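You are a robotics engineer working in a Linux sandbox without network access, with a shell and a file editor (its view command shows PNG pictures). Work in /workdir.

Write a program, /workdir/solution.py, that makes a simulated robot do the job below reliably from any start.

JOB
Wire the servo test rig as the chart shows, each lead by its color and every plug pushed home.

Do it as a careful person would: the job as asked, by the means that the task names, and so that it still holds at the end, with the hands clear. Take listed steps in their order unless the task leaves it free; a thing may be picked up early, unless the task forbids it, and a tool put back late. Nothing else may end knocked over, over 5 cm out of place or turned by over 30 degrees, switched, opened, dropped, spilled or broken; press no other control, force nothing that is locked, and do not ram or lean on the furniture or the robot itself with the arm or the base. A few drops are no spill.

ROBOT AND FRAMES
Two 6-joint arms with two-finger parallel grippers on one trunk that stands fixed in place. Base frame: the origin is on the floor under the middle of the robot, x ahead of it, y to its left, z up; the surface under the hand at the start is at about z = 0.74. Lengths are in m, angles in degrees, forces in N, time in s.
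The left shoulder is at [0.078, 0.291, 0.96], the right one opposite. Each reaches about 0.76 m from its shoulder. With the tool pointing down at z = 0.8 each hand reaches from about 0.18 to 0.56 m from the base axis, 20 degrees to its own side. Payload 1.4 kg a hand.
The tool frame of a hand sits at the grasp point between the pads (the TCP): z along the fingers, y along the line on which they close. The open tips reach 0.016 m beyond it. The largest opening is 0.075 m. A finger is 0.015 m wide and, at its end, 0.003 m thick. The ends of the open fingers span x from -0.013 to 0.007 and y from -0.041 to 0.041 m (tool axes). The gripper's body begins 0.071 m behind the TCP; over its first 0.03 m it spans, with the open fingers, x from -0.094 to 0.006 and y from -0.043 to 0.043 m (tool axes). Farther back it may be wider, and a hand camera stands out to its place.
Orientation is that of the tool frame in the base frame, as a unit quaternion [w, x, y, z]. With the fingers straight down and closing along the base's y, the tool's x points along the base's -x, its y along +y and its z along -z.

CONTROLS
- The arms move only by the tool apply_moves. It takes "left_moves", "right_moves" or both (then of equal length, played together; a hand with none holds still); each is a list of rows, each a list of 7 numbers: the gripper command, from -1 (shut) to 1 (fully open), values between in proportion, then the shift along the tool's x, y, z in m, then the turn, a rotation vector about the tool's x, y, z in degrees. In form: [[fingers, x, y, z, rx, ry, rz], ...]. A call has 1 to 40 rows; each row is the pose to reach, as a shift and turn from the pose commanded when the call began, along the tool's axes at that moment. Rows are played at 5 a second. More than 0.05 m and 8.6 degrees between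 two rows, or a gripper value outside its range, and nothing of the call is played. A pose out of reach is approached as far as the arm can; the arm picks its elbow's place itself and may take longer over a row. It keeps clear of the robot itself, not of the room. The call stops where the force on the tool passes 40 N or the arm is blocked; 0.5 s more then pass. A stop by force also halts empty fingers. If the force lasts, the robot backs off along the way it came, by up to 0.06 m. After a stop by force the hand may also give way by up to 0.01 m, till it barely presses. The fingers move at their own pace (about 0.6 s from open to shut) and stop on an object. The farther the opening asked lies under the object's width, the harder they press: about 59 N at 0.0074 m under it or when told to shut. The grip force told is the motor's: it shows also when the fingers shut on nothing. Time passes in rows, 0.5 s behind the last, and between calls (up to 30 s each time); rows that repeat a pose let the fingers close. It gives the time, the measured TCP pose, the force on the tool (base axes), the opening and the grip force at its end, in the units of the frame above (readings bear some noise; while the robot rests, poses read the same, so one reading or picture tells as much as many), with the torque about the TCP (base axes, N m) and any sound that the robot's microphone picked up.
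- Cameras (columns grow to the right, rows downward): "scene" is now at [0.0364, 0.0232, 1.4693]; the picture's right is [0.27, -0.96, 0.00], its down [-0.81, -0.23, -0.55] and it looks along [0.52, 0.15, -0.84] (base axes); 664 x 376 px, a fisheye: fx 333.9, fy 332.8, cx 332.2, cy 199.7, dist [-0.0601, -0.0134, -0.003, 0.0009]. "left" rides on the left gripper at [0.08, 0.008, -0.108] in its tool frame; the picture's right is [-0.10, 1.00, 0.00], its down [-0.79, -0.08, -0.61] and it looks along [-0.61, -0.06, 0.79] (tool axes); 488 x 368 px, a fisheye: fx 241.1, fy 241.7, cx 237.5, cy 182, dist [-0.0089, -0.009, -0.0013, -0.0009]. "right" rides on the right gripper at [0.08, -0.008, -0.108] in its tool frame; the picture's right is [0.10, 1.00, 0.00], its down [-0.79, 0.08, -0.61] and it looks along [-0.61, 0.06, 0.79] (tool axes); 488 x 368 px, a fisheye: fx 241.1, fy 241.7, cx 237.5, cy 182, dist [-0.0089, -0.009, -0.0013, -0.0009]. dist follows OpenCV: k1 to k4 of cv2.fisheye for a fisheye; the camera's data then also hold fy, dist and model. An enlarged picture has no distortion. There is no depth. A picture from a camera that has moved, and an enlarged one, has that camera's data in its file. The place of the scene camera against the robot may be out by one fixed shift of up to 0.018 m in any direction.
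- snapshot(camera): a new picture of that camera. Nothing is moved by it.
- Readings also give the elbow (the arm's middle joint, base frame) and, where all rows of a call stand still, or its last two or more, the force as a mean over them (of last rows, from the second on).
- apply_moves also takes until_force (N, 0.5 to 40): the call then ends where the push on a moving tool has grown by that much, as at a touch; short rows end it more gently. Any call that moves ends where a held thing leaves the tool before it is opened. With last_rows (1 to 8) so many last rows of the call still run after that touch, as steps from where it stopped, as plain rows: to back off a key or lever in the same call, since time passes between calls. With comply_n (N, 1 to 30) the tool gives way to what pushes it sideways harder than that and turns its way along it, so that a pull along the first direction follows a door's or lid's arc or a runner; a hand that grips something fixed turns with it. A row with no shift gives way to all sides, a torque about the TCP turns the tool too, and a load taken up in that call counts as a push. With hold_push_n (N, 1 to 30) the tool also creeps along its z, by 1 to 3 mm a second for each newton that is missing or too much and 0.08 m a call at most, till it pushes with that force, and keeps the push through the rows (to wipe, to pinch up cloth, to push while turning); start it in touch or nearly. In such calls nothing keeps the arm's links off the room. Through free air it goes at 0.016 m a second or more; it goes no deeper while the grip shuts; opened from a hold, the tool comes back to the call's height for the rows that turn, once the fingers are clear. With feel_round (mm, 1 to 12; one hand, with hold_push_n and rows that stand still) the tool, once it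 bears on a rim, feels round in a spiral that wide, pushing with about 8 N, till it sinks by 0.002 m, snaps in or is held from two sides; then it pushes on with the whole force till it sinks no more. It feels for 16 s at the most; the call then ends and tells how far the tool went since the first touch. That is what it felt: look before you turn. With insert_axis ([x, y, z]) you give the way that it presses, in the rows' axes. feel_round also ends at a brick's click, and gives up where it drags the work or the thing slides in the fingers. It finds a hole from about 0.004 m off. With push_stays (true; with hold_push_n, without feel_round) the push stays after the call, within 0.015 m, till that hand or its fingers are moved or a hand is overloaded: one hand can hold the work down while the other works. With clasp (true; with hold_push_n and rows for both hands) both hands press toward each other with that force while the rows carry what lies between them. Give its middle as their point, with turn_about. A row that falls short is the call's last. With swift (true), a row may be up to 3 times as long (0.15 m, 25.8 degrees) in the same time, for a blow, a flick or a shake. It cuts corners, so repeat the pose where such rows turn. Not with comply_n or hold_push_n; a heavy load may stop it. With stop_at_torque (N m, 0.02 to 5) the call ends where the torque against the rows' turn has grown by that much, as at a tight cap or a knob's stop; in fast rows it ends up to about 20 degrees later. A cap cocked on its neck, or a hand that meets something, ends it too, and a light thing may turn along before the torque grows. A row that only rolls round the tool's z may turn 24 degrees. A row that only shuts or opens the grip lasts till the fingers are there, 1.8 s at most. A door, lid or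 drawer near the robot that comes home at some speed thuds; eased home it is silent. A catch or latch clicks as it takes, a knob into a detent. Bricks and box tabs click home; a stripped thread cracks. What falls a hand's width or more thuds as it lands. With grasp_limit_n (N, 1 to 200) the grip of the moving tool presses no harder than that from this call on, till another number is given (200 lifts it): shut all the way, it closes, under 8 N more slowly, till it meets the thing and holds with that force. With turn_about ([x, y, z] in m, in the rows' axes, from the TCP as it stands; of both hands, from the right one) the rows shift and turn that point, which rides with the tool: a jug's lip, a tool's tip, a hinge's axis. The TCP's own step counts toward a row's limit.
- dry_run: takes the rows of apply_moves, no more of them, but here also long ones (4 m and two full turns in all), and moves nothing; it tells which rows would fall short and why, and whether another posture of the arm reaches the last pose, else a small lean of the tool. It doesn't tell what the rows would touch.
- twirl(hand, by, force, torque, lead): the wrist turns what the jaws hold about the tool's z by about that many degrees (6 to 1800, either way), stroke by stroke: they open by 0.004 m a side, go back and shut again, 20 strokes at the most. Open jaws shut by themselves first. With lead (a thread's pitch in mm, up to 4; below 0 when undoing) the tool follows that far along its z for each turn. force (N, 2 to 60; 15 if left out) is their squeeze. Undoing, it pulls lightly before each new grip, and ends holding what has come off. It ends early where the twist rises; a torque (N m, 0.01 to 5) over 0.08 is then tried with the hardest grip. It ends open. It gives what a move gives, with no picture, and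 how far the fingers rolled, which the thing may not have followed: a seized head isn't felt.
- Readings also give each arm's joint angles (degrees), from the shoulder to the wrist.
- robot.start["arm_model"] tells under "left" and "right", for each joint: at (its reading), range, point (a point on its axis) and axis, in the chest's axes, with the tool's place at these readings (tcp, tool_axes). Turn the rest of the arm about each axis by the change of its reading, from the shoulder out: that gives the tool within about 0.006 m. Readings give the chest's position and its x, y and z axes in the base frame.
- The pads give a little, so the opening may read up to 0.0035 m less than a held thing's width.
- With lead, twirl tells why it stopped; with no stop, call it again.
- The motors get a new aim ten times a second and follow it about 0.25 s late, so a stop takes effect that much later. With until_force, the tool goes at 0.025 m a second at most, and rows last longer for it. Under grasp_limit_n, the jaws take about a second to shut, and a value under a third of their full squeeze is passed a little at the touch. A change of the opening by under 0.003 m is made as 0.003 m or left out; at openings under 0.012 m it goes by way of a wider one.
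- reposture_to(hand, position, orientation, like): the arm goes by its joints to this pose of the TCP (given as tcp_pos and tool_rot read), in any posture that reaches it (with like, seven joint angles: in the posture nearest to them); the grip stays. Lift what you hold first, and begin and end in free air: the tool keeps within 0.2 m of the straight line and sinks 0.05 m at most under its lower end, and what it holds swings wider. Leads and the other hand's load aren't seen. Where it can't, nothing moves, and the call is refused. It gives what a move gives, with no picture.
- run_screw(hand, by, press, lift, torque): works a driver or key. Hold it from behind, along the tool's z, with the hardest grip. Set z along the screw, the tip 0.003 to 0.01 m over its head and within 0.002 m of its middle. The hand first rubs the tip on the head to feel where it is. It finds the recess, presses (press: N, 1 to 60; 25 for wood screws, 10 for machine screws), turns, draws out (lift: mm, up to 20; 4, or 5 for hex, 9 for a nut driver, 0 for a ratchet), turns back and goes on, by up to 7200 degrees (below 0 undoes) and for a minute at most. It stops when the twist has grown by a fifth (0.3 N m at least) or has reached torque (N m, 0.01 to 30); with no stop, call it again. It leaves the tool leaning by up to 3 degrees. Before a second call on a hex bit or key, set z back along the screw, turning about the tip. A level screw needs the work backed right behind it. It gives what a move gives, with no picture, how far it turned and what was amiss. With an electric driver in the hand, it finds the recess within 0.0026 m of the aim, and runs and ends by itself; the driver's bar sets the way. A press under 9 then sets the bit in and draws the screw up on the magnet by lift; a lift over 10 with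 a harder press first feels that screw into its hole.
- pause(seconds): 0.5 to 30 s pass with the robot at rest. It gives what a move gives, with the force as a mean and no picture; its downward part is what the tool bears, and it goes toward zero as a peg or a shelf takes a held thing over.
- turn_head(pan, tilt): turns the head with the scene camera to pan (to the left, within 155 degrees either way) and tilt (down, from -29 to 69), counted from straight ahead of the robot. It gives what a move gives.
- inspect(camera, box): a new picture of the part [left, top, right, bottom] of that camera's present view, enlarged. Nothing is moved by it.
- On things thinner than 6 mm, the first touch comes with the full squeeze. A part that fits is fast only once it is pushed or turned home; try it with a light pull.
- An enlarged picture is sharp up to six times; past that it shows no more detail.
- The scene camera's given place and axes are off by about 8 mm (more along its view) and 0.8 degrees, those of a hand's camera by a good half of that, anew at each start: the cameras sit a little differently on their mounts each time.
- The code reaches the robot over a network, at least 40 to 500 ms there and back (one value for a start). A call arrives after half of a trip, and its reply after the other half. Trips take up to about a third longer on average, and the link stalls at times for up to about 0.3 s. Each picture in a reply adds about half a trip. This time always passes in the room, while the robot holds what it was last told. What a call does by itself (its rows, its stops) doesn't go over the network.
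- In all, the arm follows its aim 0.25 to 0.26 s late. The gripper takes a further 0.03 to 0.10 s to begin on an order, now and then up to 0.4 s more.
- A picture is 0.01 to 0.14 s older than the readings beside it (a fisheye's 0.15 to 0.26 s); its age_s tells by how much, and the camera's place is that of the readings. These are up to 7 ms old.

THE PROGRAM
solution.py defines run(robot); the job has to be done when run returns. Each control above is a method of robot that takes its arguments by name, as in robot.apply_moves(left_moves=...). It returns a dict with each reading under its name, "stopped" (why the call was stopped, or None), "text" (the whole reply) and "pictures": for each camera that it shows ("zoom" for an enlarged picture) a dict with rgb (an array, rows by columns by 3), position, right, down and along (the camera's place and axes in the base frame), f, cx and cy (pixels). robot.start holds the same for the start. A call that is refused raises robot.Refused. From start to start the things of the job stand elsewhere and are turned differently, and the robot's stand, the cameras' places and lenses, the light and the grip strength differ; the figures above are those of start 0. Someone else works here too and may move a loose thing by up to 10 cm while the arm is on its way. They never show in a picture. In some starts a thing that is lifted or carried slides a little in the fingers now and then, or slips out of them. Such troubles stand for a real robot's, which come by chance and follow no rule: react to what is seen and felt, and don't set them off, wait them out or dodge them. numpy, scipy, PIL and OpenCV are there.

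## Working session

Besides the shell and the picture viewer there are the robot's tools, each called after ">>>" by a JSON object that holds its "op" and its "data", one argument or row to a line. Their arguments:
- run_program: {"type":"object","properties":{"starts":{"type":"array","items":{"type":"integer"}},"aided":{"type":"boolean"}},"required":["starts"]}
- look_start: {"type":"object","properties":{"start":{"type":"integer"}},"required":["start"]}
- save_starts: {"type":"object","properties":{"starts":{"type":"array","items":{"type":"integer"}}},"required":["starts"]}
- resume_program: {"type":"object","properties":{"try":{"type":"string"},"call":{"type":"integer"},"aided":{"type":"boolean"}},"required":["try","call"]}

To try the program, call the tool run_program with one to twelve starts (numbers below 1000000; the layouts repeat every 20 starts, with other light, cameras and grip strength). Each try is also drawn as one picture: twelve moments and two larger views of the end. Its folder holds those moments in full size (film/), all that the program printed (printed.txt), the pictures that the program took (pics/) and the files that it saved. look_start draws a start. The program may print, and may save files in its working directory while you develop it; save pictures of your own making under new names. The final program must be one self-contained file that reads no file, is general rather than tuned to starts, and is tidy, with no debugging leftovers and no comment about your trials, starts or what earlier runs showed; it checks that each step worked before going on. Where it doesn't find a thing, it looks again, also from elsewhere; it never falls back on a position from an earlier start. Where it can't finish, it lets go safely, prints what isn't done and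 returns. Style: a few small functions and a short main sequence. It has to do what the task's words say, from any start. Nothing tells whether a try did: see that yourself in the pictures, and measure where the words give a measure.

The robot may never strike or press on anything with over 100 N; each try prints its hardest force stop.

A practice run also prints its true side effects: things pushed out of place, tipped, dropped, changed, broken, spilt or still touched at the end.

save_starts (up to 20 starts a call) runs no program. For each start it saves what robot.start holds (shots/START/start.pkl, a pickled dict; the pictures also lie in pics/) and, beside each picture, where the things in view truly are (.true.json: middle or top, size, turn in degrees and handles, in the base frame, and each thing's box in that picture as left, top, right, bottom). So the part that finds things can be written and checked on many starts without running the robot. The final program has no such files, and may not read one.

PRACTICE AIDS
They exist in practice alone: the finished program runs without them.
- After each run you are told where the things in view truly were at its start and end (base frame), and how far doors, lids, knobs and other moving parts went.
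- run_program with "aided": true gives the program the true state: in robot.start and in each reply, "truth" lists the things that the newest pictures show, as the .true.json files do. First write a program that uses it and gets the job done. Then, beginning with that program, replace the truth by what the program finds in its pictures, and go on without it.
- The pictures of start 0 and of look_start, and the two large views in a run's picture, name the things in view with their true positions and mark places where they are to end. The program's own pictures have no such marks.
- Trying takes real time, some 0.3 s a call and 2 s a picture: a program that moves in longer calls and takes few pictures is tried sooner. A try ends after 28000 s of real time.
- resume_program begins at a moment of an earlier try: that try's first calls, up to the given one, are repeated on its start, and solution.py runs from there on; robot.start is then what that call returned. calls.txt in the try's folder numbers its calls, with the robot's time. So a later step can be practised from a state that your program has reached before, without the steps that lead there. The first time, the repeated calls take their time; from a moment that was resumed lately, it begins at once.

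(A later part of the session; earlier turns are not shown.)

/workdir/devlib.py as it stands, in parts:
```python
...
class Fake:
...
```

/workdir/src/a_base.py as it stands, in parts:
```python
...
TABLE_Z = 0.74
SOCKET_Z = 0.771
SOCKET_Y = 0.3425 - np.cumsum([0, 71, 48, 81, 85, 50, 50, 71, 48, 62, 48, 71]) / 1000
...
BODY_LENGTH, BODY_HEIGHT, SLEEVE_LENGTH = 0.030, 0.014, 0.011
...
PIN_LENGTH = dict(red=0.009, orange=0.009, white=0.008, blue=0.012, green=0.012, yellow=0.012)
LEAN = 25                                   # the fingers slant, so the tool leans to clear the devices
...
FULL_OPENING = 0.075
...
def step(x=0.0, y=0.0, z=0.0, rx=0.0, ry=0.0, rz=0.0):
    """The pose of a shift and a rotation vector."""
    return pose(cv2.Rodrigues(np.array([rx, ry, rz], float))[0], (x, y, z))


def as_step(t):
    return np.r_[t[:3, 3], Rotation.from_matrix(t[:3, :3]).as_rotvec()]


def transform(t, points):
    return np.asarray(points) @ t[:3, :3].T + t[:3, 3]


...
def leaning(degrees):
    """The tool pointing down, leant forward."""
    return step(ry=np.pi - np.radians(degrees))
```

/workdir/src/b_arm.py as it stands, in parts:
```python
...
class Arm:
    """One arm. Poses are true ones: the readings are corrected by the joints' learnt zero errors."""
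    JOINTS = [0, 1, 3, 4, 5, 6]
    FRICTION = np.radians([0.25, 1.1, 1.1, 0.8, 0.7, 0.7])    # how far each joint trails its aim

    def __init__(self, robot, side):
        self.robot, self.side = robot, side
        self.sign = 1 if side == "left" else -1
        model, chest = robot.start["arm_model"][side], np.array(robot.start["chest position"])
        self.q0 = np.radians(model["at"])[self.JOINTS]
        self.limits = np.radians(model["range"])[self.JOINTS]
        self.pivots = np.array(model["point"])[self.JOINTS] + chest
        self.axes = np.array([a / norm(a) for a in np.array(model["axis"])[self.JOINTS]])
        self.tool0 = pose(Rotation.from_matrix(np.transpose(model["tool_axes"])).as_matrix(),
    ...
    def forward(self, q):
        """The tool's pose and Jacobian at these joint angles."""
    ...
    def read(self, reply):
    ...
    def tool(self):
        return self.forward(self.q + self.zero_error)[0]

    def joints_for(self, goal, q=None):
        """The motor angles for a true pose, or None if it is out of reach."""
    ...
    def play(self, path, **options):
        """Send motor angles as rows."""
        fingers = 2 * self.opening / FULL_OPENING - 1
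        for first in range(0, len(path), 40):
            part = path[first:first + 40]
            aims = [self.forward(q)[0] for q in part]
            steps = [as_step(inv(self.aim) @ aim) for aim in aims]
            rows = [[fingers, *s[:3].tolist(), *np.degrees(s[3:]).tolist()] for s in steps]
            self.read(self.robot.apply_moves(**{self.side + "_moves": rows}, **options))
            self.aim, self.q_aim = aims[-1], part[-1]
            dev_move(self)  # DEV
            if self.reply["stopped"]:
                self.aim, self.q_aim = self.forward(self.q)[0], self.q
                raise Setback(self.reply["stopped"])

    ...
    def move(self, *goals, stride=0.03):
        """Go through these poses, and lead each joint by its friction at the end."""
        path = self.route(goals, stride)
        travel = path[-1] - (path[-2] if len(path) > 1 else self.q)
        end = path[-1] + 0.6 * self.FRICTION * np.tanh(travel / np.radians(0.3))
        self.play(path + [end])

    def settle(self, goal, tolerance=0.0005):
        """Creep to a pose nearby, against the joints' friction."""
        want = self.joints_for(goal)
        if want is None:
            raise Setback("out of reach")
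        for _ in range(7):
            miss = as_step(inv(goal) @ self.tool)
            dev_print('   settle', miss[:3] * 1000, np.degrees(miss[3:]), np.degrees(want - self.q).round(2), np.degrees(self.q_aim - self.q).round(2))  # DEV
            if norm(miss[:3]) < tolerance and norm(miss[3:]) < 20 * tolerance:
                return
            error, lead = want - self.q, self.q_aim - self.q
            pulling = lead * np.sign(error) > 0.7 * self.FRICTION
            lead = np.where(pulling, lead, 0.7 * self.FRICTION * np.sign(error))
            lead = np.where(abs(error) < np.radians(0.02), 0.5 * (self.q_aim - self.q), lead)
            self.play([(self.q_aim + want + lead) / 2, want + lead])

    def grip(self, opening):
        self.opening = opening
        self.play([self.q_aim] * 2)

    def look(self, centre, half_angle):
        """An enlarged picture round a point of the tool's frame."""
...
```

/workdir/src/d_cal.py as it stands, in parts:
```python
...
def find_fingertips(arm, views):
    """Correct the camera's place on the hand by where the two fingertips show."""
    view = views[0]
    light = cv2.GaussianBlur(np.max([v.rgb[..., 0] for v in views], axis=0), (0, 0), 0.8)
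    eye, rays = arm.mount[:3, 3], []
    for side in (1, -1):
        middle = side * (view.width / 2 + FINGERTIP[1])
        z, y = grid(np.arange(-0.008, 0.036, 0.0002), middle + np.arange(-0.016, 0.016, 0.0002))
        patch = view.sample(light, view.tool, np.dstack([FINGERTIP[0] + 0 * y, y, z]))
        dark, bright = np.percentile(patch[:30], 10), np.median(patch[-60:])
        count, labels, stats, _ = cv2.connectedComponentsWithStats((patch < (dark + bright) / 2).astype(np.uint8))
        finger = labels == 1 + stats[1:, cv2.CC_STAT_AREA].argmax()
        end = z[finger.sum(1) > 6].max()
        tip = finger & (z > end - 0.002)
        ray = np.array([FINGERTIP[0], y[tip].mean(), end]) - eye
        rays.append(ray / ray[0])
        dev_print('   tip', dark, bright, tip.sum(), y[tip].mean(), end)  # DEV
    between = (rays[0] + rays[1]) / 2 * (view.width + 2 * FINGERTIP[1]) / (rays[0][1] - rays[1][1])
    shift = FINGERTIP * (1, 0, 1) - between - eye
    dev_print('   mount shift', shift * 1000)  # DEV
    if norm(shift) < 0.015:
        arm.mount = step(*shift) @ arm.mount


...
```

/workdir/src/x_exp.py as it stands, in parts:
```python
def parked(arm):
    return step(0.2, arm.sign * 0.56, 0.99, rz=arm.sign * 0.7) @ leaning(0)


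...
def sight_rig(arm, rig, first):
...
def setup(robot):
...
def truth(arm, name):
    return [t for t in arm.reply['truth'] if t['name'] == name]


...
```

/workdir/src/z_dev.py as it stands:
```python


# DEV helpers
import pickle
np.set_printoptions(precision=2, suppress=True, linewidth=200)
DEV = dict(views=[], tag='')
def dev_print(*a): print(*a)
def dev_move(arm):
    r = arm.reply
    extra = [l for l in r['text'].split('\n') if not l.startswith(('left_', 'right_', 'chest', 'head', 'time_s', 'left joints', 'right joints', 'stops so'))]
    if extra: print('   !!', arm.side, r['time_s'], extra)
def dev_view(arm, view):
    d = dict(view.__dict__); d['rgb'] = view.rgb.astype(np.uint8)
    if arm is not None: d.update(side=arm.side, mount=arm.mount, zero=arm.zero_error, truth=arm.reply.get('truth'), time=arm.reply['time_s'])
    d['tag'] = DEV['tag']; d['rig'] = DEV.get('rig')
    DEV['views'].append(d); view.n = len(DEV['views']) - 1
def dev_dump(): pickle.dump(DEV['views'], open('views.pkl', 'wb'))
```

```bash
cd /workdir && cat src/x_exp.py devlib.py mont.py; ls runs runs/006 runs/006/* | head -80
```

```text
def parked(arm):
    return step(0.2, arm.sign * 0.56, 0.99, rz=arm.sign * 0.7) @ leaning(0)


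def scene_view(robot, box):
    picture = robot.inspect(camera="scene", box=box)["pictures"]["zoom"]
    view = View(picture, camera_pose(picture))
    dev_view(None, view)
    return view


def locate_rig(robot):
    robot.turn_head(pan=8, tilt=58)
    view = scene_view(robot, [140, 60, 520, 330])
    x, y = grid(np.arange(0.4, 0.75, 0.002), np.arange(-0.35, 0.55, 0.002))
    top = np.nan_to_num(view.sample(view.rgb, np.eye(4), np.dstack([x, y, 0 * x + 0.8])))
    blue = ((top[..., 2] > 1.5 * top[..., 0] + 5) & (top[..., 2] > 1.15 * top[..., 1])).astype(np.float32)
    _, _, _, (col, row) = cv2.minMaxLoc(cv2.GaussianBlur(cv2.blur(blue, (80, 35)), (0, 0), 3))
    rig = step(x[row, col] - 0.025, y[row, col] - SOCKET_Y[MOTOR_SENSOR], SOCKET_Z)
    print('blue guess', rig[:3, 3] * 1000)
    rig = match_plates(view, rig, [step(rz=a) for a in np.radians(np.arange(-12, 12.1, 0.5))], 0.06)
    eye = view.camera[:3, 3]
    rig[:3, 3] = eye + (rig[:3, 3] - eye) * (SOCKET_Z - eye[2]) / (rig[2, 3] - eye[2])
    rig, count = fit_rig(view, rig, (0.02, 0.015), (0.005, 0.004, 0.003, 0.002))
    print('scene rig', as_step(rig) * [1000, 1000, 1000, 57.3, 57.3, 57.3], count)
    return rig


def sight_rig(arm, rig, first):
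    view = arm.look((0, 0, 0), 33)
    hidden = cv2.dilate(view.outline(view.tool, finger_solids(view.width)), np.ones((5, 5)))
    pivot = step(y=(inv(rig) @ view.camera)[1, 3])
    if first:
        guesses = [pivot @ step(x=x, rx=a) @ inv(pivot) for x in np.arange(-0.03, 0.031, 0.0075) for a in np.radians([-6, -3, 0, 3, 6])]
    else:
        guesses = [pivot @ step(x=x, rx=a) @ inv(pivot) for x in np.arange(-0.01, 0.011, 0.005) for a in np.radians([-2, 0, 2])]
    seen = match_plates(view, rig, guesses, 0.04 if first else 0.015, hidden)
    seen, count = fit_rig(view, seen, (0.02, 0.1), (0.004, 0.003, 0.002, 0.001, 0.001), hidden)
    return view, inv(view.camera) @ seen, count


def setup(robot):
    arms = [Arm(robot, s) for s in ("left", "right")]
    for arm in arms:
        arm.move(parked(arm))
    rig = locate_rig(robot)
    rig = step(*rig[:2, 3], SOCKET_Z, rz=heading(rig))
    sightings = []
    for arm in arms:
        views = []
        for k, (x, y, z, yaw, lean) in enumerate([(-0.10, 0.03, 0.06, 0, 25), (-0.10, 0.17, 0.04, -30, 15), (-0.10, 0.17, 0.04, 30, 15)]):
            goal = rig @ step(x, arm.sign * y, z, rz=np.radians(yaw)) @ leaning(lean)
            arm.move(*([step(z=0.08) @ goal] if k == 0 else []), goal)
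            view, seen, count = sight_rig(arm, rig, k == 0)
            views.append(view)
            sightings.append((arm, view.q, seen))
            if k == 2:
                find_fingertips(arm, views)
            rig = learn_errors(arms, sightings, rig)
        arm.move(step(z=0.08) @ goal, parked(arm))
    DEV['rig'] = rig
    return arms, rig


def truth(arm, name):
    return [t for t in arm.reply['truth'] if t['name'] == name]


def show(arm, name):
    p = arm.tool[:3, 3]
    ts = sorted(truth(arm, name), key=lambda t: norm(p - t['centre']))
    print('t', arm.reply['time_s'], 'tool', p * 1000, 'aim-q', np.degrees(arm.q_aim - arm.q), 'F', arm.force, 'w', arm.width, [(t['centre'], t['yaw'], t['tilt']) for t in ts[:1]])


def run(robot):
    try:
        arms, rig = setup(robot)
        L, R = arms
        for arm, colour, pick, socket in ((R, 'green', 1, 9), (L, 'orange', 0, 2)):
            ts = sorted([t for t in robot.start['truth'] if t['name'] == colour + ' plug'], key=lambda t: -t['centre'][1])
            t = ts[pick]
            plug = step(*t['centre'], rz=np.radians(t['yaw'] + 90)) @ step(x=(SLEEVE_LENGTH - PIN_LENGTH[colour]) / 2)
            hold = step(-0.007, 0, 0.012) @ leaning(LEAN)
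            arm.opening = 0.036
            DEV['tag'] = 'over ' + colour
            arm.move(step(z=0.1) @ plug @ hold, step(z=0.03) @ plug @ hold)
            arm.settle(step(z=0.03) @ plug @ hold, 0.001)
            arm.look((0, 0, 0.03), 22)
            arm.move(step(z=0.004) @ plug @ hold, stride=0.01)
            arm.settle(plug @ hold); show(arm, colour + ' plug')
            arm.look((0, 0, 0.008), 15)
            arm.grip(0); show(arm, colour + ' plug')
            DEV['tag'] = 'held ' + colour
            arm.look((0, 0, 0.008), 15)
            home = rig @ step(-BODY_LENGTH / 2, SOCKET_Y[socket])
            pre = home @ step(x=-PIN_LENGTH[colour] - 0.015) @ hold
            arm.move(step(z=0.05) @ plug @ hold, step(z=0.03) @ pre, pre)
            arm.settle(pre); show(arm, colour + ' plug')
            DEV['tag'] = 'pre ' + colour
            arm.look((0, 0, 0.008), 15)
            view, seen, count = sight_rig(arm, rig, False)
            now = view.camera @ seen
            print('rig now', as_step(inv(rig @ step(y=SOCKET_Y[socket])) @ now @ step(y=SOCKET_Y[socket])) * [1000, 1000, 1000, 57.3, 57.3, 57.3])
            home = now @ step(-BODY_LENGTH / 2, SOCKET_Y[socket])
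            pre = home @ step(x=-PIN_LENGTH[colour] - 0.003) @ hold
            arm.settle(pre); show(arm, colour + ' plug')
            arm.look((0, 0, 0.008), 15)
            sight_rig(arm, rig, False)
            lead = arm.q_aim - arm.q
            DEV['tag'] = 'push ' + colour
            for d in np.arange(0.003, 0.05, 0.003):
                q = arm.joints_for(home @ step(x=-PIN_LENGTH[colour] - 0.003 + d) @ hold)
                arm.play([q + lead] * 2); show(arm, colour + ' plug')
                if arm.force[0] < -30: break
            arm.look((0, 0, 0.008), 15)
            arm.play([arm.q] * 2); show(arm, colour + ' plug')
            arm.look((0, 0, 0.008), 15)
            arm.grip(0.027); show(arm, colour + ' plug')
            arm.move(step(x=-0.01, z=0.04) @ arm.tool)
            arm.look((0, 0, 0.03), 20); show(arm, colour + ' plug')
            arm.move(step(x=-0.03, z=0.08) @ arm.tool, parked(arm))
    finally:
        dev_dump()
import pickle,sys,cv2,numpy as np,glob
sys.path.insert(0,'/workdir')
import solution as S
from solution import *
np.set_printoptions(precision=2,suppress=True,linewidth=200)
def load(run):
    out=[]
    for d in pickle.load(open(glob.glob(f'/workdir/runs/{run}*/views.pkl')[0],'rb')):
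        v=S.View.__new__(S.View);v.__dict__.update(d);v.rgb=v.rgb.astype(np.float32);out.append(v)
    return out
class Fake:
    def __init__(s,k): s.start=pickle.load(open(f'/workdir/shots/{k}/start.pkl','rb'))
def save(ims,cols,name='a'):
    h=max(i.shape[0] for i in ims);w=max(i.shape[1] for i in ims)
    W=np.zeros((h*((len(ims)+cols-1)//cols),w*cols,3),np.uint8)
    for k,i in enumerate(ims):
        i=np.nan_to_num(i).clip(0,255).astype(np.uint8)
        if i.ndim==2:i=np.dstack([i]*3)
        W[k//cols*h:k//cols*h+i.shape[0],k%cols*w:k%cols*w+i.shape[1]]=i
    cv2.imwrite(f'/workdir/tmp/{name}.png',W[...,::-1])
import sys
from PIL import Image, ImageDraw
def mont(files,out,cols=2,scale=1.0,rot=False):
    ims=[Image.open(f).convert('RGB') for f in files]
    if rot: ims=[i.rotate(180) for i in ims]
    ims=[i.resize((int(i.width*scale),int(i.height*scale)),Image.LANCZOS) for i in ims]
    w=max(i.width for i in ims);h=max(i.height for i in ims)
    W=Image.new('RGB',(w*cols,h*((len(ims)+cols-1)//cols)))
    for k,i in enumerate(ims):
        ImageDraw.Draw(i).text((3,3),files[k].split('/')[-1],fill=(0,255,255))
        W.paste(i,((k%cols)*w,(k//cols)*h))
    W.save(out)
if __name__=='__main__':
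    mont(sys.argv[5:],sys.argv[1],int(sys.argv[2]),float(sys.argv[3]),int(sys.argv[4]))
runs:
002_start1
003_start0
004_start0
005_start0
006_start0
007_start0ls: cannot access 'runs/006': No such file or directory
ls: cannot access 'runs/006/*': No such file or directory
```

```bash
cd /workdir && ls runs/006_start0 runs/006_start0/* | head -80; cat runs/006_start0/printed.txt | grep -v settle | head -150; ls shots/0 shots/0/pics
```

```text
runs/006_start0/calls.txt
runs/006_start0/film.png
runs/006_start0/printed.txt
runs/006_start0/solution.py
runs/006_start0/views.pkl

runs/006_start0:
calls.txt
film
film.png
pics
printed.txt
solution.py
views.pkl

runs/006_start0/film:
00_0s.png
01_17s.png
02_24s.png
03_35s.png
04_50s.png
05_55s.png
06_67s.png
07_72s.png
08_83s.png
09_94s.png
10_100s.png
11_105s.png

runs/006_start0/pics:
000_left.json
000_left.png
000_right.json
000_right.png
000_scene.json
000_scene.png
005_zoom.json
005_zoom.png
008_zoom.json
008_zoom.png
010_zoom.json
010_zoom.png
013_zoom.json
013_zoom.png
018_zoom.json
018_zoom.png
020_zoom.json
020_zoom.png
023_zoom.json
023_zoom.png
031_zoom.json
031_zoom.png
042_zoom.json
042_zoom.png
044_zoom.json
044_zoom.png
055_zoom.json
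055_zoom.png
056_zoom.json
056_zoom.png
065_zoom.json
065_zoom.png
066_zoom.json
066_zoom.png
087_zoom.json
087_zoom.png
blue guess [557.   46.5 771. ]
   rig fit 130 144 med 0.218 bias 0.15
scene rig [529.09  43.48 782.59   0.22  -0.18   0.67] 130
   rig fit 65 65 med 0.057 bias 0.09
   learnt [0.53 0.05 0.77] -0.15186843157471502 [ 0.   0.3  0.1 -1.9  1.1  0.1 -0.   0.  -0.   0.   0.  -0. ] 
 [[-0.   0.   0.1  0.   0.4  0. ]]
   rig fit 34 35 med 0.053 bias 0.08
   learnt [0.53 0.05 0.77] -0.39356374431266755 [ 0.   0.2  0.2 -2.   1.3 -0.1 -0.   0.   0.   0.  -0.   0. ] 
 [[ 0.  -0.3 -0.   0.3  0.2  0.2]
 [-0.   0.3  0.2 -0.3  0.4 -0.3]]
   rig fit 27 29 med 0.056 bias 0.12
   tip 28.402142 104.929634 110 0.04233181818181808 0.025199999999999945
   tip 28.042706 112.30698 171 -0.03589736842105275 0.016999999999999956
   mount shift [-0.31 -3.24 -4.56]
   learnt [0.52 0.05 0.77] 0.17363175148444204 [-0.   0.6  0.8 -2.9  1.3  0.4  0.   0.  -0.  -0.  -0.   0. ] 
 [[ 0.1 -0.7 -0.2 -0.   0.2  0.1]
 [ 0.2  0.8  0.3 -0.4  0.5 -0.3]
 [-0.2 -0.1  0.2  0.5  0.5  0.3]]
   rig fit 51 52 med 0.063 bias 0.23
   learnt [0.52 0.04 0.77] -0.8720103235560372 [ 1.   0.4  1.  -2.9  1.3  0.4 -0.3  1.   0.1 -0.3  1.7  0.2] 
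 [[ 0.2 -0.4 -0.3 -0.1  0.3  0.1]
 [ 0.2  0.8  0.3 -0.5  0.7 -0.3]
 [-0.2 -0.1  0.3  0.4  0.6  0.3]
 [-0.2 -0.1  0.1  0.3 -0.2  0.2]]
   rig fit 31 31 med 0.033 bias 0.28
   learnt [0.52 0.05 0.77] -0.4488885900342628 [ 0.9  0.4  1.1 -3.   1.4  0.7 -0.3  1.   0.3 -0.9  1.7 -0.6] 
 [[-0.2 -0.4 -0.2 -0.1  0.2 -0. ]
 [ 0.3  0.9  0.2 -0.4  0.7 -0.4]
 [ 0.1 -0.   0.3  0.5  0.5  0.2]
 [-0.6  0.6 -0.2  0.3 -0.7  0.9]
 [ 0.4 -1.1  0.5 -0.3  1.2  0. ]]
   rig fit 36 36 med 0.079 bias 0.21
   tip 19.934486 100.0663 185 0.041588918918918805 0.013999999999999964
   tip 25.539457 51.65945 422 -0.04048317535545032 0.018399999999999955
   mount shift [-3.69 -0.16  6.13]
   learnt [0.52 0.05 0.77] -0.2124447633728969 [ 0.7  0.6  0.9 -2.9  1.4  0.6  0.3  0.5  0.2 -0.2  1.9 -0.1] 
 [[-0.4 -0.6 -0.2 -0.2  0.2 -0. ]
 [ 0.4  1.   0.2 -0.4  0.6 -0.4]
 [ 0.1  0.1  0.3  0.5  0.5  0.1]
 [-0.2  2.1  0.5  0.4 -0.8  0.7]
 [ 0.2 -2.  -0.3 -0.4  1.  -0.2]
 [ 0.  -0.4 -0.1  1.1  1.   0.5]]
t 66.8 tool [ 398.52 -194.3   757.69] aim-q [ 0.12 -1.21 -0.98 -0.82  0.41  0.62] F [ 0.4  0.3 -1.7] w 0.0358 [([0.408, -0.193, 0.747], -84.0, 90)]
t 68.2 tool [ 399.22 -194.5   757.88] aim-q [ 0.17 -1.22 -0.93 -0.74  0.41  0.68] F [-0.08 -0.03 -0.44] w 0.016 [([0.408, -0.19, 0.747], -84.0, 90)]
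t 78.4 tool [ 470.15 -176.82  782.25] aim-q [-0.23  0.83 -1.06 -0.16 -0.55  0.48] F [-4.3 -1.5  0.2] w 0.016 [([0.479, -0.173, 0.773], -90.0, 90)]
   rig fit 42 44 med 0.055 bias 0.20
rig now [ 0.26 -1.64 -0.8  -0.14 -0.03  0.09]
t 86.9 tool [ 483.4  -178.14  781.95] aim-q [ 0.06 -0.78 -1.28  0.79  0.51  0.18] F [-0.6  0.2 -2.7] w 0.016 [([0.493, -0.176, 0.772], -90.0, 90)]
   rig fit 40 41 med 0.048 bias 0.22
t 89.0 tool [ 485.81 -178.22  784.04] aim-q [-0.1  -0.33 -1.64  0.85  0.19  0.01] F [-2.9 -0.2 -1. ] w 0.016 [([0.495, -0.175, 0.774], -90.0, 91)]
t 90.0 tool [ 486.02 -178.81  785.74] aim-q [-0.15  0.24 -2.11  0.5   0.13 -0.05] F [-3.4 -0.5 -0.5] w 0.016 [([0.495, -0.175, 0.776], -90.0, 91)]
t 91.1 tool [ 486.86 -178.8   788.92] aim-q [-0.22  0.64 -1.78 -0.84  0.15 -0.15] F [-4.4 -0.7  0.1] w 0.0157 [([0.495, -0.175, 0.779], -91.0, 86)]
t 92.2 tool [ 487.36 -179.09  788.92] aim-q [-0.33  0.81 -2.   -1.21 -0.01 -0.24] F [-5.5 -1.9 -1.3] w 0.0157 [([0.495, -0.175, 0.779], -91.0, 84)]
t 93.2 tool [ 487.36 -179.49  789.11] aim-q [-0.38  1.06 -2.28 -1.68 -0.02 -0.32] F [-7.5 -1.3 -0.3] w 0.0157 [([0.495, -0.175, 0.779], -91.0, 84)]
t 94.3 tool [ 488.27 -179.18  789.41] aim-q [-0.53  1.1  -2.16 -2.37 -0.17 -0.47] F [-8.3 -1.5 -0.4] w 0.0157 [([0.496, -0.175, 0.779], -91.0, 83)]
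t 95.4 tool [ 488.78 -179.38  789.49] aim-q [-0.56  1.34 -2.51 -2.59 -0.09 -0.53] F [-8.2 -2.   0.2] w 0.0157 [([0.496, -0.176, 0.779], -91.0, 83)]
t 96.5 tool [ 489.08 -179.57  789.78] aim-q [-0.58  1.55 -2.72 -3.05  0.02 -0.6 ] F [-9.7 -0.2 -0.1] w 0.0157 [([0.496, -0.176, 0.779], -91.0, 83)]
t 97.5 tool [ 489.39 -179.47  789.97] aim-q [-0.72  1.61 -2.67 -3.81 -0.09 -0.74] F [-8.6 -1.8  1.2] w 0.0157 [([0.496, -0.176, 0.78], -91.0, 82)]
t 98.6 tool [ 489.6  -179.56  790.27] aim-q [-0.8   1.56 -2.35 -4.92 -0.1  -0.75] F [-9.7 -1.4  2.4] w 0.0157 [([0.496, -0.176, 0.78], -91.0, 81)]
t 99.7 tool [ 489.91 -179.66  790.46] aim-q [-0.89  1.8  -2.68 -5.22 -0.15 -0.85] F [-10.9  -1.6   2.1] w 0.0157 [([0.496, -0.176, 0.78], -91.0, 81)]
t 100.7 tool [ 490.11 -179.66  790.64] aim-q [-0.91  2.1  -3.14 -5.38  0.04 -0.91] F [-11.1  -1.6   3.4] w 0.0157 [([0.496, -0.176, 0.78], -91.0, 80)]
t 101.8 tool [ 490.52 -179.75  790.93] aim-q [-1.    2.07 -2.91 -6.31  0.01 -0.8 ] F [-11.7  -1.2   3. ] w 0.0157 [([0.496, -0.176, 0.78], -90.0, 80)]
t 102.9 tool [ 490.93 -179.74  791.12] aim-q [-1.06  2.04 -2.73 -7.17  0.08 -0.79] F [-13.   -0.9   4.8] w 0.0157 [([0.496, -0.176, 0.781], -90.0, 79)]
t 103.9 tool [ 491.33 -179.94  791.29] aim-q [-1.02  2.16 -2.86 -7.68  0.35 -0.7 ] F [-14.   -1.9   4.6] w 0.0157 [([0.496, -0.176, 0.781], -90.0, 78)]
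t 105.0 tool [ 491.64 -180.13  791.47] aim-q [-1.05  2.43 -3.28 -7.88  0.43 -0.75] F [-14.   -1.7   5.4] w 0.0157 [([0.496, -0.176, 0.781], -90.0, 78)]
Traceback (most recent call last):
  File "solution.py", line 521, in run
    arm.play([arm.q] * 2); show(arm, colour + ' plug')
    ~~~~~~~~^^^^^^^^^^^^^
  File "solution.py", line 143, in play
    self.read(self.robot.apply_moves(**{self.side + "_moves": rows}, **options))
              ~~~~~~~~~~~~~~~~~~~~~~^^^^^^^^^^^^^^^^^^^^^^^^^^^^^^^^^^^^^^^^^^^
Refused: row 1 steps farther than a row can; nothing moved
shots/0:
pics
start.pkl

shots/0/pics:
000_left.json
000_left.png
000_left.true.json
000_right.json
000_right.png
000_right.true.json
000_scene.json
000_scene.png
000_scene.true.json
```

View /workdir/start0/pics/000_scene.png

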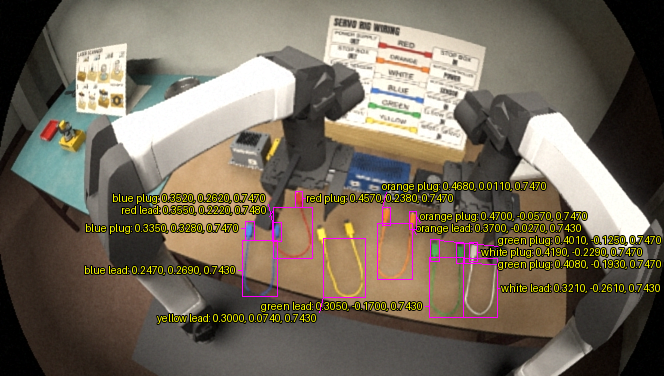

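```bash
cd /workdir && python3 mont.py tmp/a.png 4 0.8 1 runs/006_start0/pics/{008,010,013,031,042,044,055,056,065,066,087}_zoom.png
```

```text
(no output)
```

View /workdir/tmp/a.png

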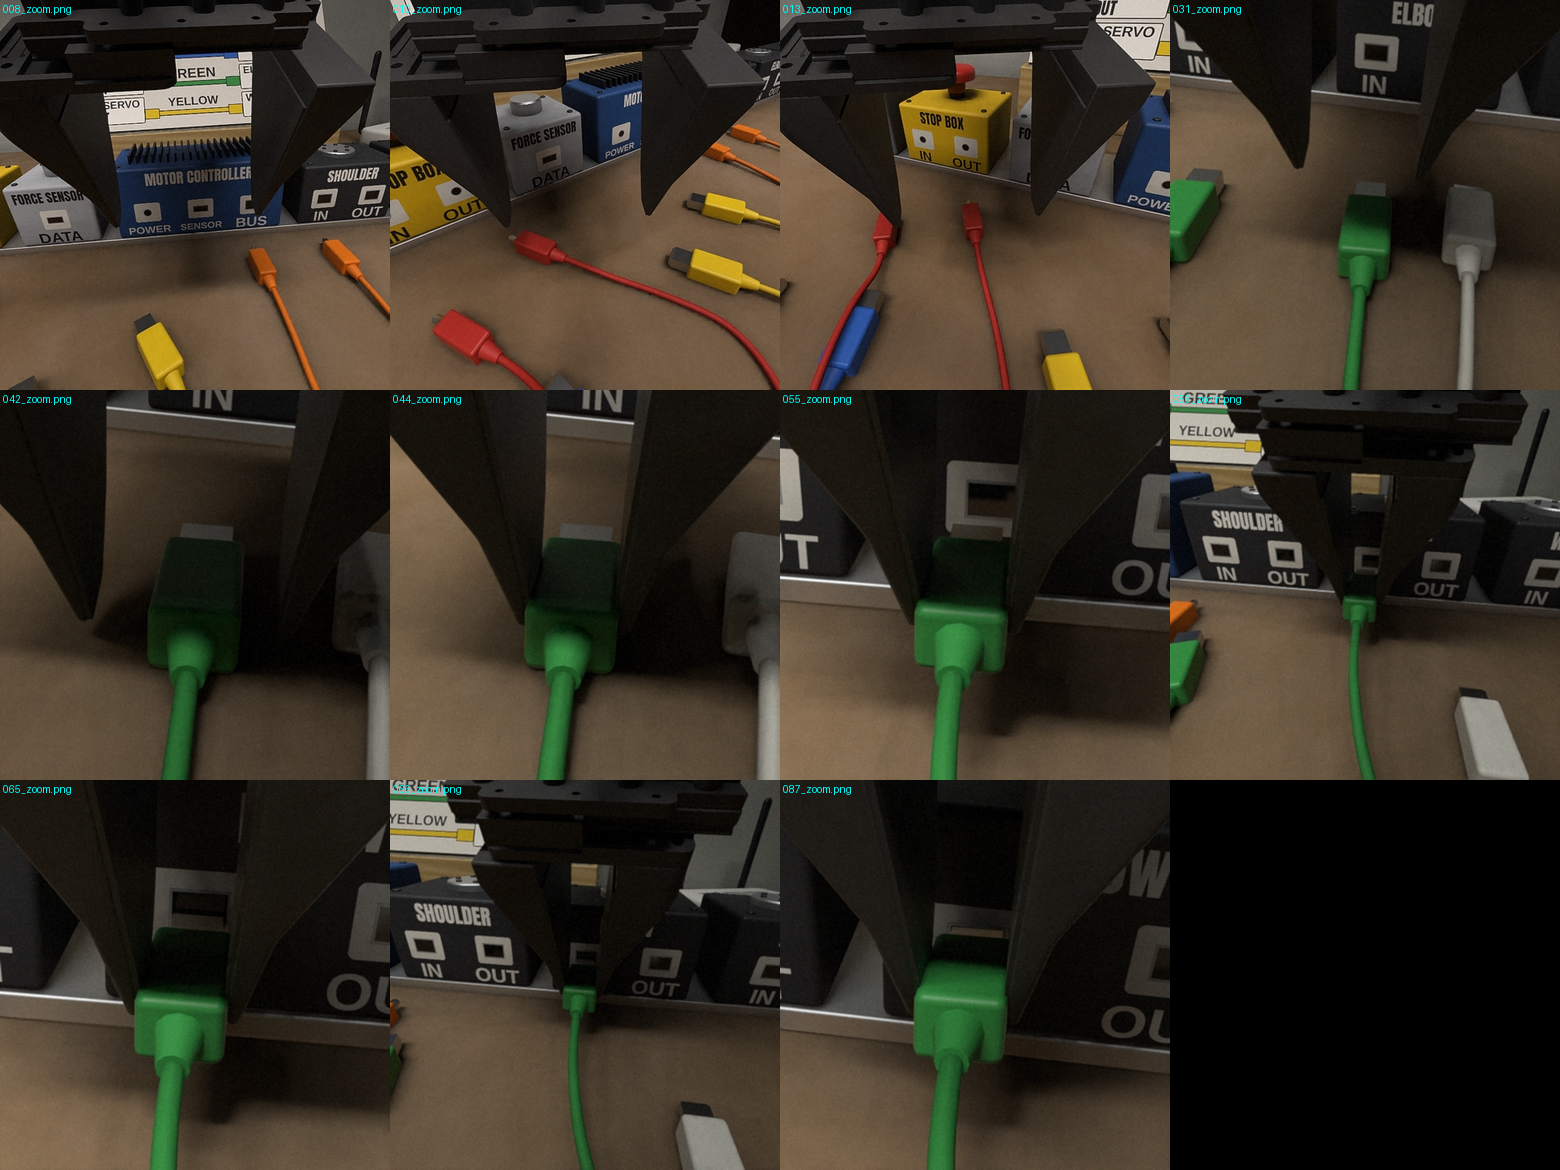

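View /workdir/runs/006_start0/pics/005_zoom.png

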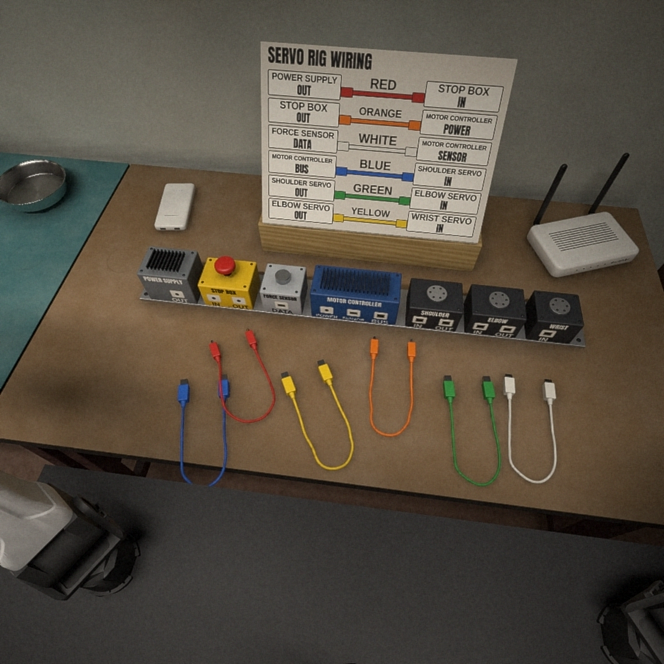

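```bash
cd /workdir && python3 - <<'E'
import re
s=open('src/a_base.py').read().replace('SOCKET_Z = 0.771','SOCKET_Z = 0.778')
open('src/a_base.py','w').write(s)
s=open('src/b_arm.py').read()
s=s.replace('''        fingers = 2 * self.opening / FULL_OPENING - 1
        for first in range(0, len(path), 40):
            part = path[first:first + 40]
''','''        fingers, short = 2 * self.opening / FULL_OPENING - 1, []
        for before, q in zip([self.q_aim, *path], path):
            change = as_step(inv(self.forward(before)[0]) @ self.forward(q)[0])
            count = int(max(norm(change[:3]) / 0.045, norm(change[3:]) / np.radians(8))) + 1
            short += list(np.linspace(before, q, count + 1)[1:])
        for first in range(0, len(short), 40):
            part = short[first:first + 40]
''')
s=s.replace("    # how far each joint trails its aim\n","    # how far each joint trails its aim\n    STIFFNESS = np.array([80, 80, 80, 10, 10, 10])            # N m / rad\n")
open('src/b_arm.py','w').write(s)
s=open('src/z_dev.py').read()
s=s.replace("def dev_print(*a): print(*a)","LOG = []\ndef dev_print(*a):\n    if not LOG: LOG.append(open('log.txt', 'w'))\n    print(*a, file=LOG[0], flush=True)")
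s=s.replace("if extra: print(","if extra: dev_print(")
open('src/z_dev.py','w').write(s)
s=open('src/d_cal.py').read()
s=s.replace("np.max([v.rgb[..., 0] for v in views], axis=0)","np.max([v.rgb for v in views], axis=(0, 3))")
open('src/d_cal.py','w').write(s)
s=open('src/x_exp.py').read()
head=s[:s.index('def truth(')].replace('print(','dev_print(')
head=head.replace("[(-0.10, 0.03, 0.06, 0, 25), (-0.10, 0.17, 0.04, -30, 15), (-0.10, 0.17, 0.04, 30, 15)]","[(-0.10, 0.03, 0.06, 0, 25), (-0.2, 0.1, 0.08, 0, 18), (-0.10, 0.17, 0.04, -30, 15), (-0.10, 0.17, 0.04, 30, 15)]").replace("if k == 2:","if k == 3:")
open('src/x_setup.py','w').write(head)
open('src/x_push.py','w').write('''
def nearest(arm, name):
    p = arm.tool[:3, 3]
    return min([t for t in arm.reply['truth'] if t['name'] == name], key=lambda t: norm(p - t['centre']))


def show(arm, name, home, hold, note=''):
    t = nearest(arm, name)
    dev_print(note, 't', arm.reply['time_s'], 'plug', as_step(inv(home) @ arm.tool @ inv(hold)) * [1000, 1000, 1000, 57.3, 57.3, 57.3], 'lead', np.degrees(arm.q_aim - arm.q).round(1), 'F', arm.force.round(1), 'w', arm.width, t['centre'], t['yaw'], t['tilt'])


def pressing(arm, goal, point, force):
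    q = arm.joints_for(goal)
    t, jac = arm.forward(q + arm.zero_error)
    return q + jac.T @ np.r_[force, np.cross(point - t[:3, 3], force)] / arm.STIFFNESS


def run(robot):
    try:
        arms, rig = setup(robot)
        L, R = arms
        for arm, colour, pick, socket in ((R, 'green', 1, 9), (L, 'orange', 0, 2)):
            name = colour + ' plug'
            ts = sorted([t for t in robot.start['truth'] if t['name'] == name], key=lambda t: -t['centre'][1])
            t = ts[pick]
            plug = step(*t['centre'], rz=np.radians(t['yaw'] + 90)) @ step(x=(SLEEVE_LENGTH - PIN_LENGTH[colour]) / 2)
            hold = step(-0.007, 0, 0.012) @ leaning(LEAN)
            arm.opening = 0.036
            DEV['tag'] = 'over ' + colour
            arm.move(step(z=0.1) @ plug @ hold, step(z=0.03) @ plug @ hold)
            arm.look((0, 0, 0.03), 22)
            arm.move(step(z=0.004) @ plug @ hold, stride=0.01)
            arm.settle(plug @ hold, 0.001); show(arm, name, plug, hold)
            arm.look((0, 0, 0.008), 15)
            arm.grip(0); show(arm, name, plug, hold)
            hold = step(y=-(inv(plug) @ arm.tool)[1, 3]) @ inv(plug) @ arm.tool
            DEV['tag'] = 'held ' + colour
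            arm.look((0, 0, 0.008), 15)
            home = rig @ step(-BODY_LENGTH / 2, SOCKET_Y[socket])
            pin = PIN_LENGTH[colour]
            pre = home @ step(x=-pin - 0.012) @ hold
            arm.move(step(z=0.05) @ plug @ hold); arm.look((0, 0, 0.008), 15)
            arm.move(step(z=0.03) @ pre, pre)
            DEV['tag'] = 'pre ' + colour
            view, seen, count = sight_rig(arm, rig, False)
            now = view.camera @ seen
            dev_print('rig now', as_step(inv(rig @ step(y=SOCKET_Y[socket])) @ now @ step(y=SOCKET_Y[socket])) * [1000, 1000, 1000, 57.3, 57.3, 57.3])
            home = now @ step(-BODY_LENGTH / 2, SOCKET_Y[socket])
            dev_print('home', home[:3, 3] * 1000)
            pre = home @ step(x=-pin - 0.003) @ hold
            arm.settle(pre, 0.001); show(arm, name, home, hold, 'pre')
            arm.look((0, 0, 0.008), 15)
            DEV['tag'] = 'push ' + colour
            way = np.sign(arm.joints_for(home @ hold) - arm.joints_for(pre)) * arm.FRICTION * 0.7
            for f in [0, 0, 1, 2, 3, 4, 5, 6, 8, 10, 12, 14, 16, 18, 20, 22, 24]:
                depth = (inv(home) @ arm.tool @ inv(hold))[0, 3]
                at = home @ step(x=depth + 0.002)
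                q = pressing(arm, at @ hold, transform(at, (0.015 + pin, 0, 0)), f * home[:3, 0]) + way
                arm.play([(q + arm.q_aim) / 2, q, q]); show(arm, name, home, hold, 'push %d' % f)
                if f in (4, 12, 24): arm.look((0, 0, 0.008), 15)
            arm.play(list(np.linspace(arm.q_aim, arm.q, 8))); show(arm, name, home, hold, 'relax')
            arm.look((0, 0, 0.008), 15)
            arm.grip(0.027); show(arm, name, home, hold, 'open')
            arm.move(step(x=-0.01, z=0.04) @ arm.tool)
            arm.look((0, 0, 0.03), 20); show(arm, name, home, hold, 'away')
            arm.move(step(x=-0.03, z=0.08) @ arm.tool, parked(arm))
    finally:
        dev_dump()
''')
E
cat src/a_base.py src/b_arm.py src/c_view.py src/d_cal.py src/z_dev.py src/x_setup.py src/x_push.py > solution.py
python3 - <<'E'
import sys; sys.path.insert(0,'/workdir')
from devlib import *
a=Arm(Fake(0),'right')
print(np.degrees(a.limits))
for lean in (25,35):
  q=a.joints_for(step(0.49,-0.17,0.79)@leaning(lean)); t,J=a.forward(q)
  print(np.degrees(q)); print(J.round(3))
E
```

```text
[[-148.  173.]
 [ -88.  118.]
 [   2.  175.]
 [ -88.   88.]
 [   2.  178.]
 [-118.  118.]]
[ 18.01  37.76 100.18  18.13  97.51  16.42]
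[[-0.13 -0.16 -0.36 -0.23  0.05 -0.  ]
 [ 0.43 -0.05 -0.12 -0.07 -0.16  0.04]
 [ 0.   -0.43 -0.27 -0.06  0.01 -0.  ]
 [ 0.   -0.31 -0.31 -0.31 -0.87  0.42]
 [ 0.    0.95  0.95  0.95 -0.28 -0.  ]
 [ 1.    0.    0.   -0.   -0.41 -0.91]]
[ 19.32  33.06 112.48   0.99 100.94  16.03]
[[-0.13 -0.16 -0.37 -0.21  0.04 -0.  ]
 [ 0.43 -0.06 -0.13 -0.07 -0.16  0.04]
 [ 0.   -0.43 -0.28 -0.1   0.02 -0.  ]
 [ 0.   -0.33 -0.33 -0.33 -0.79  0.57]
 [ 0.    0.94  0.94  0.94 -0.28 -0.  ]
 [ 1.    0.   -0.   -0.   -0.55 -0.82]]
```

>>> {"op": "run_program", "data": {
  "starts": [0],
  "aided": true
}}

```text
start 0: the program crashed; ended at 97 s after 58 calls; force stops 0; side effects: rig green lead b is still touched; picture: runs/008_start0/film.png
truly, at the start (base frame, m): red lead middle [0.355, 0.222, 0.748]; red plug middle [0.423, 0.296, 0.747], turned -60.0 degrees; red plug middle [0.457, 0.238, 0.747], turned -60.0 degrees; orange lead middle [0.37, -0.027, 0.743]; orange plug middle [0.468, 0.011, 0.747], turned -88.0 degrees; orange plug middle [0.47, -0.057, 0.747], turned -88.0 degrees; white lead middle [0.321, -0.261, 0.743]; white plug middle [0.419, -0.229, 0.747], turned -91.0 degrees; white plug middle [0.418, -0.297, 0.747], turned -91.0 degrees; blue lead middle [0.247, 0.269, 0.743]; blue plug middle [0.335, 0.328, 0.747], turned -75.0 degrees; blue plug middle [0.352, 0.262, 0.747], turned -75.0 degrees; green lead middle [0.305, -0.17, 0.743]; green plug middle [0.401, -0.125, 0.747], turned -84.0 degrees; green plug middle [0.408, -0.193, 0.747], turned -84.0 degrees; yellow lead middle [0.3, 0.074, 0.743]
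truly, at the end (base frame, m): red lead middle [0.355, 0.222, 0.748]; red plug middle [0.423, 0.296, 0.747], turned -60.0 degrees; red plug middle [0.457, 0.238, 0.747], turned -60.0 degrees; orange lead middle [0.37, -0.027, 0.743]; orange plug middle [0.468, 0.011, 0.747], turned -88.0 degrees; orange plug middle [0.47, -0.057, 0.747], turned -88.0 degrees; white lead middle [0.321, -0.261, 0.743]; white plug middle [0.419, -0.229, 0.747], turned -91.0 degrees; white plug middle [0.418, -0.297, 0.747], turned -91.0 degrees; blue lead middle [0.247, 0.269, 0.743]; blue plug middle [0.335, 0.328, 0.747], turned -75.0 degrees; blue plug middle [0.352, 0.262, 0.747], turned -75.0 degrees; green lead middle [0.374, -0.167, 0.754]; green plug middle [0.434, -0.09, 0.747], turned -65.0 degrees; green plug middle [0.493, -0.173, 0.78], turned -90.0 degrees; yellow lead middle [0.3, 0.074, 0.743]
Traceback (most recent call last):
  File "solution.py", line 536, in run
    arm.play([(q + arm.q_aim) / 2, q, q]); show(arm, name, home, hold, 'push %d' % f)
    ~~~~~~~~^^^^^^^^^^^^^^^^^^^^^^^^^^^^^
  File "solution.py", line 153, in play
    raise Setback(self.reply["stopped"])
<run_path>.Setback: stopped in row 3 (right hand): the arm was blocked; the commanded pose is now the measured one
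```

```bash
cd /workdir && cat runs/008_start0/log.txt | grep -v settle | tail -60; python3 mont.py tmp/a.png 4 0.8 1 $(ls runs/008_start0/pics/*_zoom.png | tail -12)
```

```text
 [-6.4 -3.1  0.1  1.2 -0.3  3. ]
 [ 5.5 -1.2 -0.7 -1.4  0.2 -0.8]
 [ 2.9  1.1 -1.1 -0.6  0.6  0.3]]
   rig fit 54 56 med 0.068 bias 0.26
   learnt [0.51 0.05 0.78] -1.2005622435988919 [ 0.2 -1.1  0.1 -0.5  0.3 -0.9  0.3  0.1  0.   0.7  2.   1. ] 
 [[-4.3  3.6  5.7  2.3 -3.1  4. ]
 [-7.1 -2.   0.2  0.9 -0.4  2.7]
 [ 5.6 -1.  -1.  -1.6  0.4 -1. ]
 [ 3.4  1.2 -1.  -0.7  0.5  0.1]
 [ 0.  -0.1 -0.   0.5  0.   0.3]]
   rig fit 50 54 med 0.066 bias 0.37
   learnt [0.52 0.05 0.78] -0.7904508537248347 [ 0.1 -1.1  0.1 -0.5  0.4 -0.6  0.3  0.3 -0.   0.2  2.1  0.5] 
 [[-4.8  3.3  5.6  2.1 -3.1  3.9]
 [-7.4 -1.6  0.2  0.8 -0.5  2.6]
 [ 5.6 -1.1 -1.2 -1.6  0.5 -1.1]
 [ 3.6  1.2 -0.9 -0.8  0.4 -0. ]
 [ 0.5  0.3 -0.3  0.3 -0.5  0.3]
 [-0.5 -0.5  0.4  0.2  1.3  0.5]]
   rig fit 35 35 med 0.060 bias 0.30
   learnt [0.52 0.05 0.78] -0.4613962251965522 [ 0.2 -1.1  0.1 -0.5  0.4 -0.2  0.2 -0.   0.3  0.1  1.9  0.1] 
 [[-4.4  3.1  5.6  1.9 -3.1  3.7]
 [-6.6 -1.2  0.2  0.7 -0.5  2.5]
 [ 6.7 -1.1 -1.4 -1.7  0.6 -1.2]
 [ 4.9  1.1 -0.9 -0.8  0.4 -0.2]
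 [ 0.   0.5  0.4  0.4 -0.3  0.4]
 [-1.7  0.3  0.4  0.4  1.5  0.6]
 [ 1.5 -1.8 -1.  -0.7  1.  -0.3]]
   rig fit 40 44 med 0.087 bias 0.27
   tip 20.638426 114.77963 170 0.04163941176470577 0.014199999999999963
   tip 23.59611 60.587082 181 -0.038521270718232144 0.014999999999999961
   mount shift [-2.05 -1.31  4.87]
   learnt [0.52 0.04 0.78] -0.4378752716640066 [ 0.5 -1.   0.  -0.5  0.4 -0.   0.6 -0.6  0.2  1.   2.2  0.7] 
 [[-5.8  3.   5.4  1.7 -3.2  3.6]
 [-7.8 -1.   0.3  0.5 -0.5  2.3]
 [ 5.9 -1.  -1.6 -1.9  0.6 -1.4]
 [ 4.2  1.2 -0.9 -1.   0.3 -0.3]
 [-0.2  1.7  1.5  0.2 -0.5  0.1]
 [-1.9  0.4  0.2  0.1  1.3  0.3]
 [ 0.5 -1.4 -1.3 -1.1  1.  -0.6]
 [ 0.8 -1.  -0.4  0.6  0.2  0.1]]
 t 65.7 plug [-0.74 -0.58 -0.08 -0.05  0.   -0.04] lead [ 0.2 -0.7 -1.2  0.9 -0.5 -0.5] F [-0.3 -1.5 -1.5] w 0.0358 [0.408, -0.193, 0.747] -84.0 90
 t 67.1 plug [-1.25 -0.44 -0.09 -0.05  0.11 -0.03] lead [ 0.2 -0.6 -1.2  0.8 -0.5 -0.5] F [-1.  -0.2 -0.6] w 0.016 [0.408, -0.193, 0.747] -84.0 90
   rig fit 39 42 med 0.060 bias 0.20
rig now [ 1.31 -0.28 -1.8  -0.25  0.02 -0.26]
home [ 501.21 -179.28  776.21]
pre t 77.9 plug [-15.21   0.62  -0.15   0.14  -0.08   0.23] lead [-0.2 -0.3 -1.1 -0.1  0.7  0.6] F [-0.2 -0.1 -0.8] w 0.016 [0.485, -0.175, 0.775] -90.0 90
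push 0 t 79.4 plug [-15.56   0.75  -0.69   0.22   0.17   0.37] lead [-0.2  1.  -1.3  0.8 -0.1 -0.3] F [-3.9 -0.8 -0.6] w 0.016 [0.486, -0.175, 0.775] -90.0 90
push 0 t 80.7 plug [-15.43   0.61  -0.56   0.14   0.06   0.23] lead [-0.3  1.  -1.3  0.9 -0.3 -0.4] F [-2.1 -0.1  0.9] w 0.016 [0.486, -0.175, 0.776] -90.0 90
push 1 t 82.0 plug [-9.22  2.72  3.44  0.5  -0.77  0.29] lead [-0.3  0.8 -0.6 -0.5  0.1 -0.4] F [-4.4 -0.6  0.4] w 0.016 [0.492, -0.173, 0.78] -90.0 91
push 2 t 83.2 plug [-6.76  2.94  4.76  0.38 -0.65  0.27] lead [-0.6  1.3 -1.7 -1.9  0.2 -0.6] F [-7.6 -1.6  0.9] w 0.016 [0.493, -0.173, 0.781] -90.0 91
push 3 t 84.5 plug [-6.51  2.8   4.02  0.14  0.06  0.23] lead [-0.8  1.  -1.6 -4.2  0.5 -0.7] F [-8.9 -1.1  1.6] w 0.016 [0.493, -0.173, 0.78] -90.0 90
push 4 t 85.8 plug [-6.19  2.76  4.12  0.21 -0.07  0.48] lead [-0.9  1.  -2.1 -5.3  0.9 -0.4] F [-8.8 -1.2  1.8] w 0.016 [0.493, -0.173, 0.78] -90.0 90
push 5 t 87.3 plug [-5.99  2.95  4.22  0.23 -0.07  0.37] lead [-1.   0.9 -2.3 -6.7  1.1 -0.6] F [-10.2  -0.7   2.3] w 0.016 [0.493, -0.173, 0.78] -90.0 90
push 6 t 88.5 plug [-5.69  2.86  4.32  0.23 -0.07  0.37] lead [-1.   0.8 -2.6 -8.   1.4 -0.5] F [-10.   -0.1   1.3] w 0.016 [0.493, -0.173, 0.78] -90.0 90
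push 8 t 89.8 plug [-4.97  2.6   4.72  0.35 -0.18  0.39] lead [ -1.1   0.6  -3.2 -10.6   2.1  -0.5] F [-12.9   0.5   2. ] w 0.016 [0.494, -0.173, 0.78] -90.0 90
push 10 t 91.1 plug [-4.25  2.62  4.94  0.35 -0.29  0.39] lead [ -1.3   0.5  -3.9 -13.2   2.7  -0.5] F [-15.1  -0.2   2.4] w 0.016 [0.494, -0.173, 0.78] -90.0 90
push 12 t 92.4 plug [-3.73  2.63  5.25  0.35 -0.4   0.39] lead [ -1.5   0.3  -4.6 -15.7   3.2  -0.5] F [-17.   -1.5   1.1] w 0.016 [0.494, -0.173, 0.78] -90.0 90
push 14 t 93.9 plug [-3.01  2.65  5.27  0.35 -0.53  0.38] lead [ -1.7   0.1  -5.2 -18.3   3.7  -0.5] F [-19.1  -0.4   0.6] w 0.016 [0.494, -0.173, 0.78] -90.0 90
push 16 t 95.2 plug [-2.18  2.37  5.68  0.36 -0.64  0.38] lead [ -1.9   0.   -5.9 -20.9   4.3  -0.4] F [-22.2  -0.9   1.3] w 0.016 [0.494, -0.173, 0.78] -90.0 90
   !! right 97.0 ['stopped in row 3 (right hand): the arm was blocked; the commanded pose is now the measured one']
```

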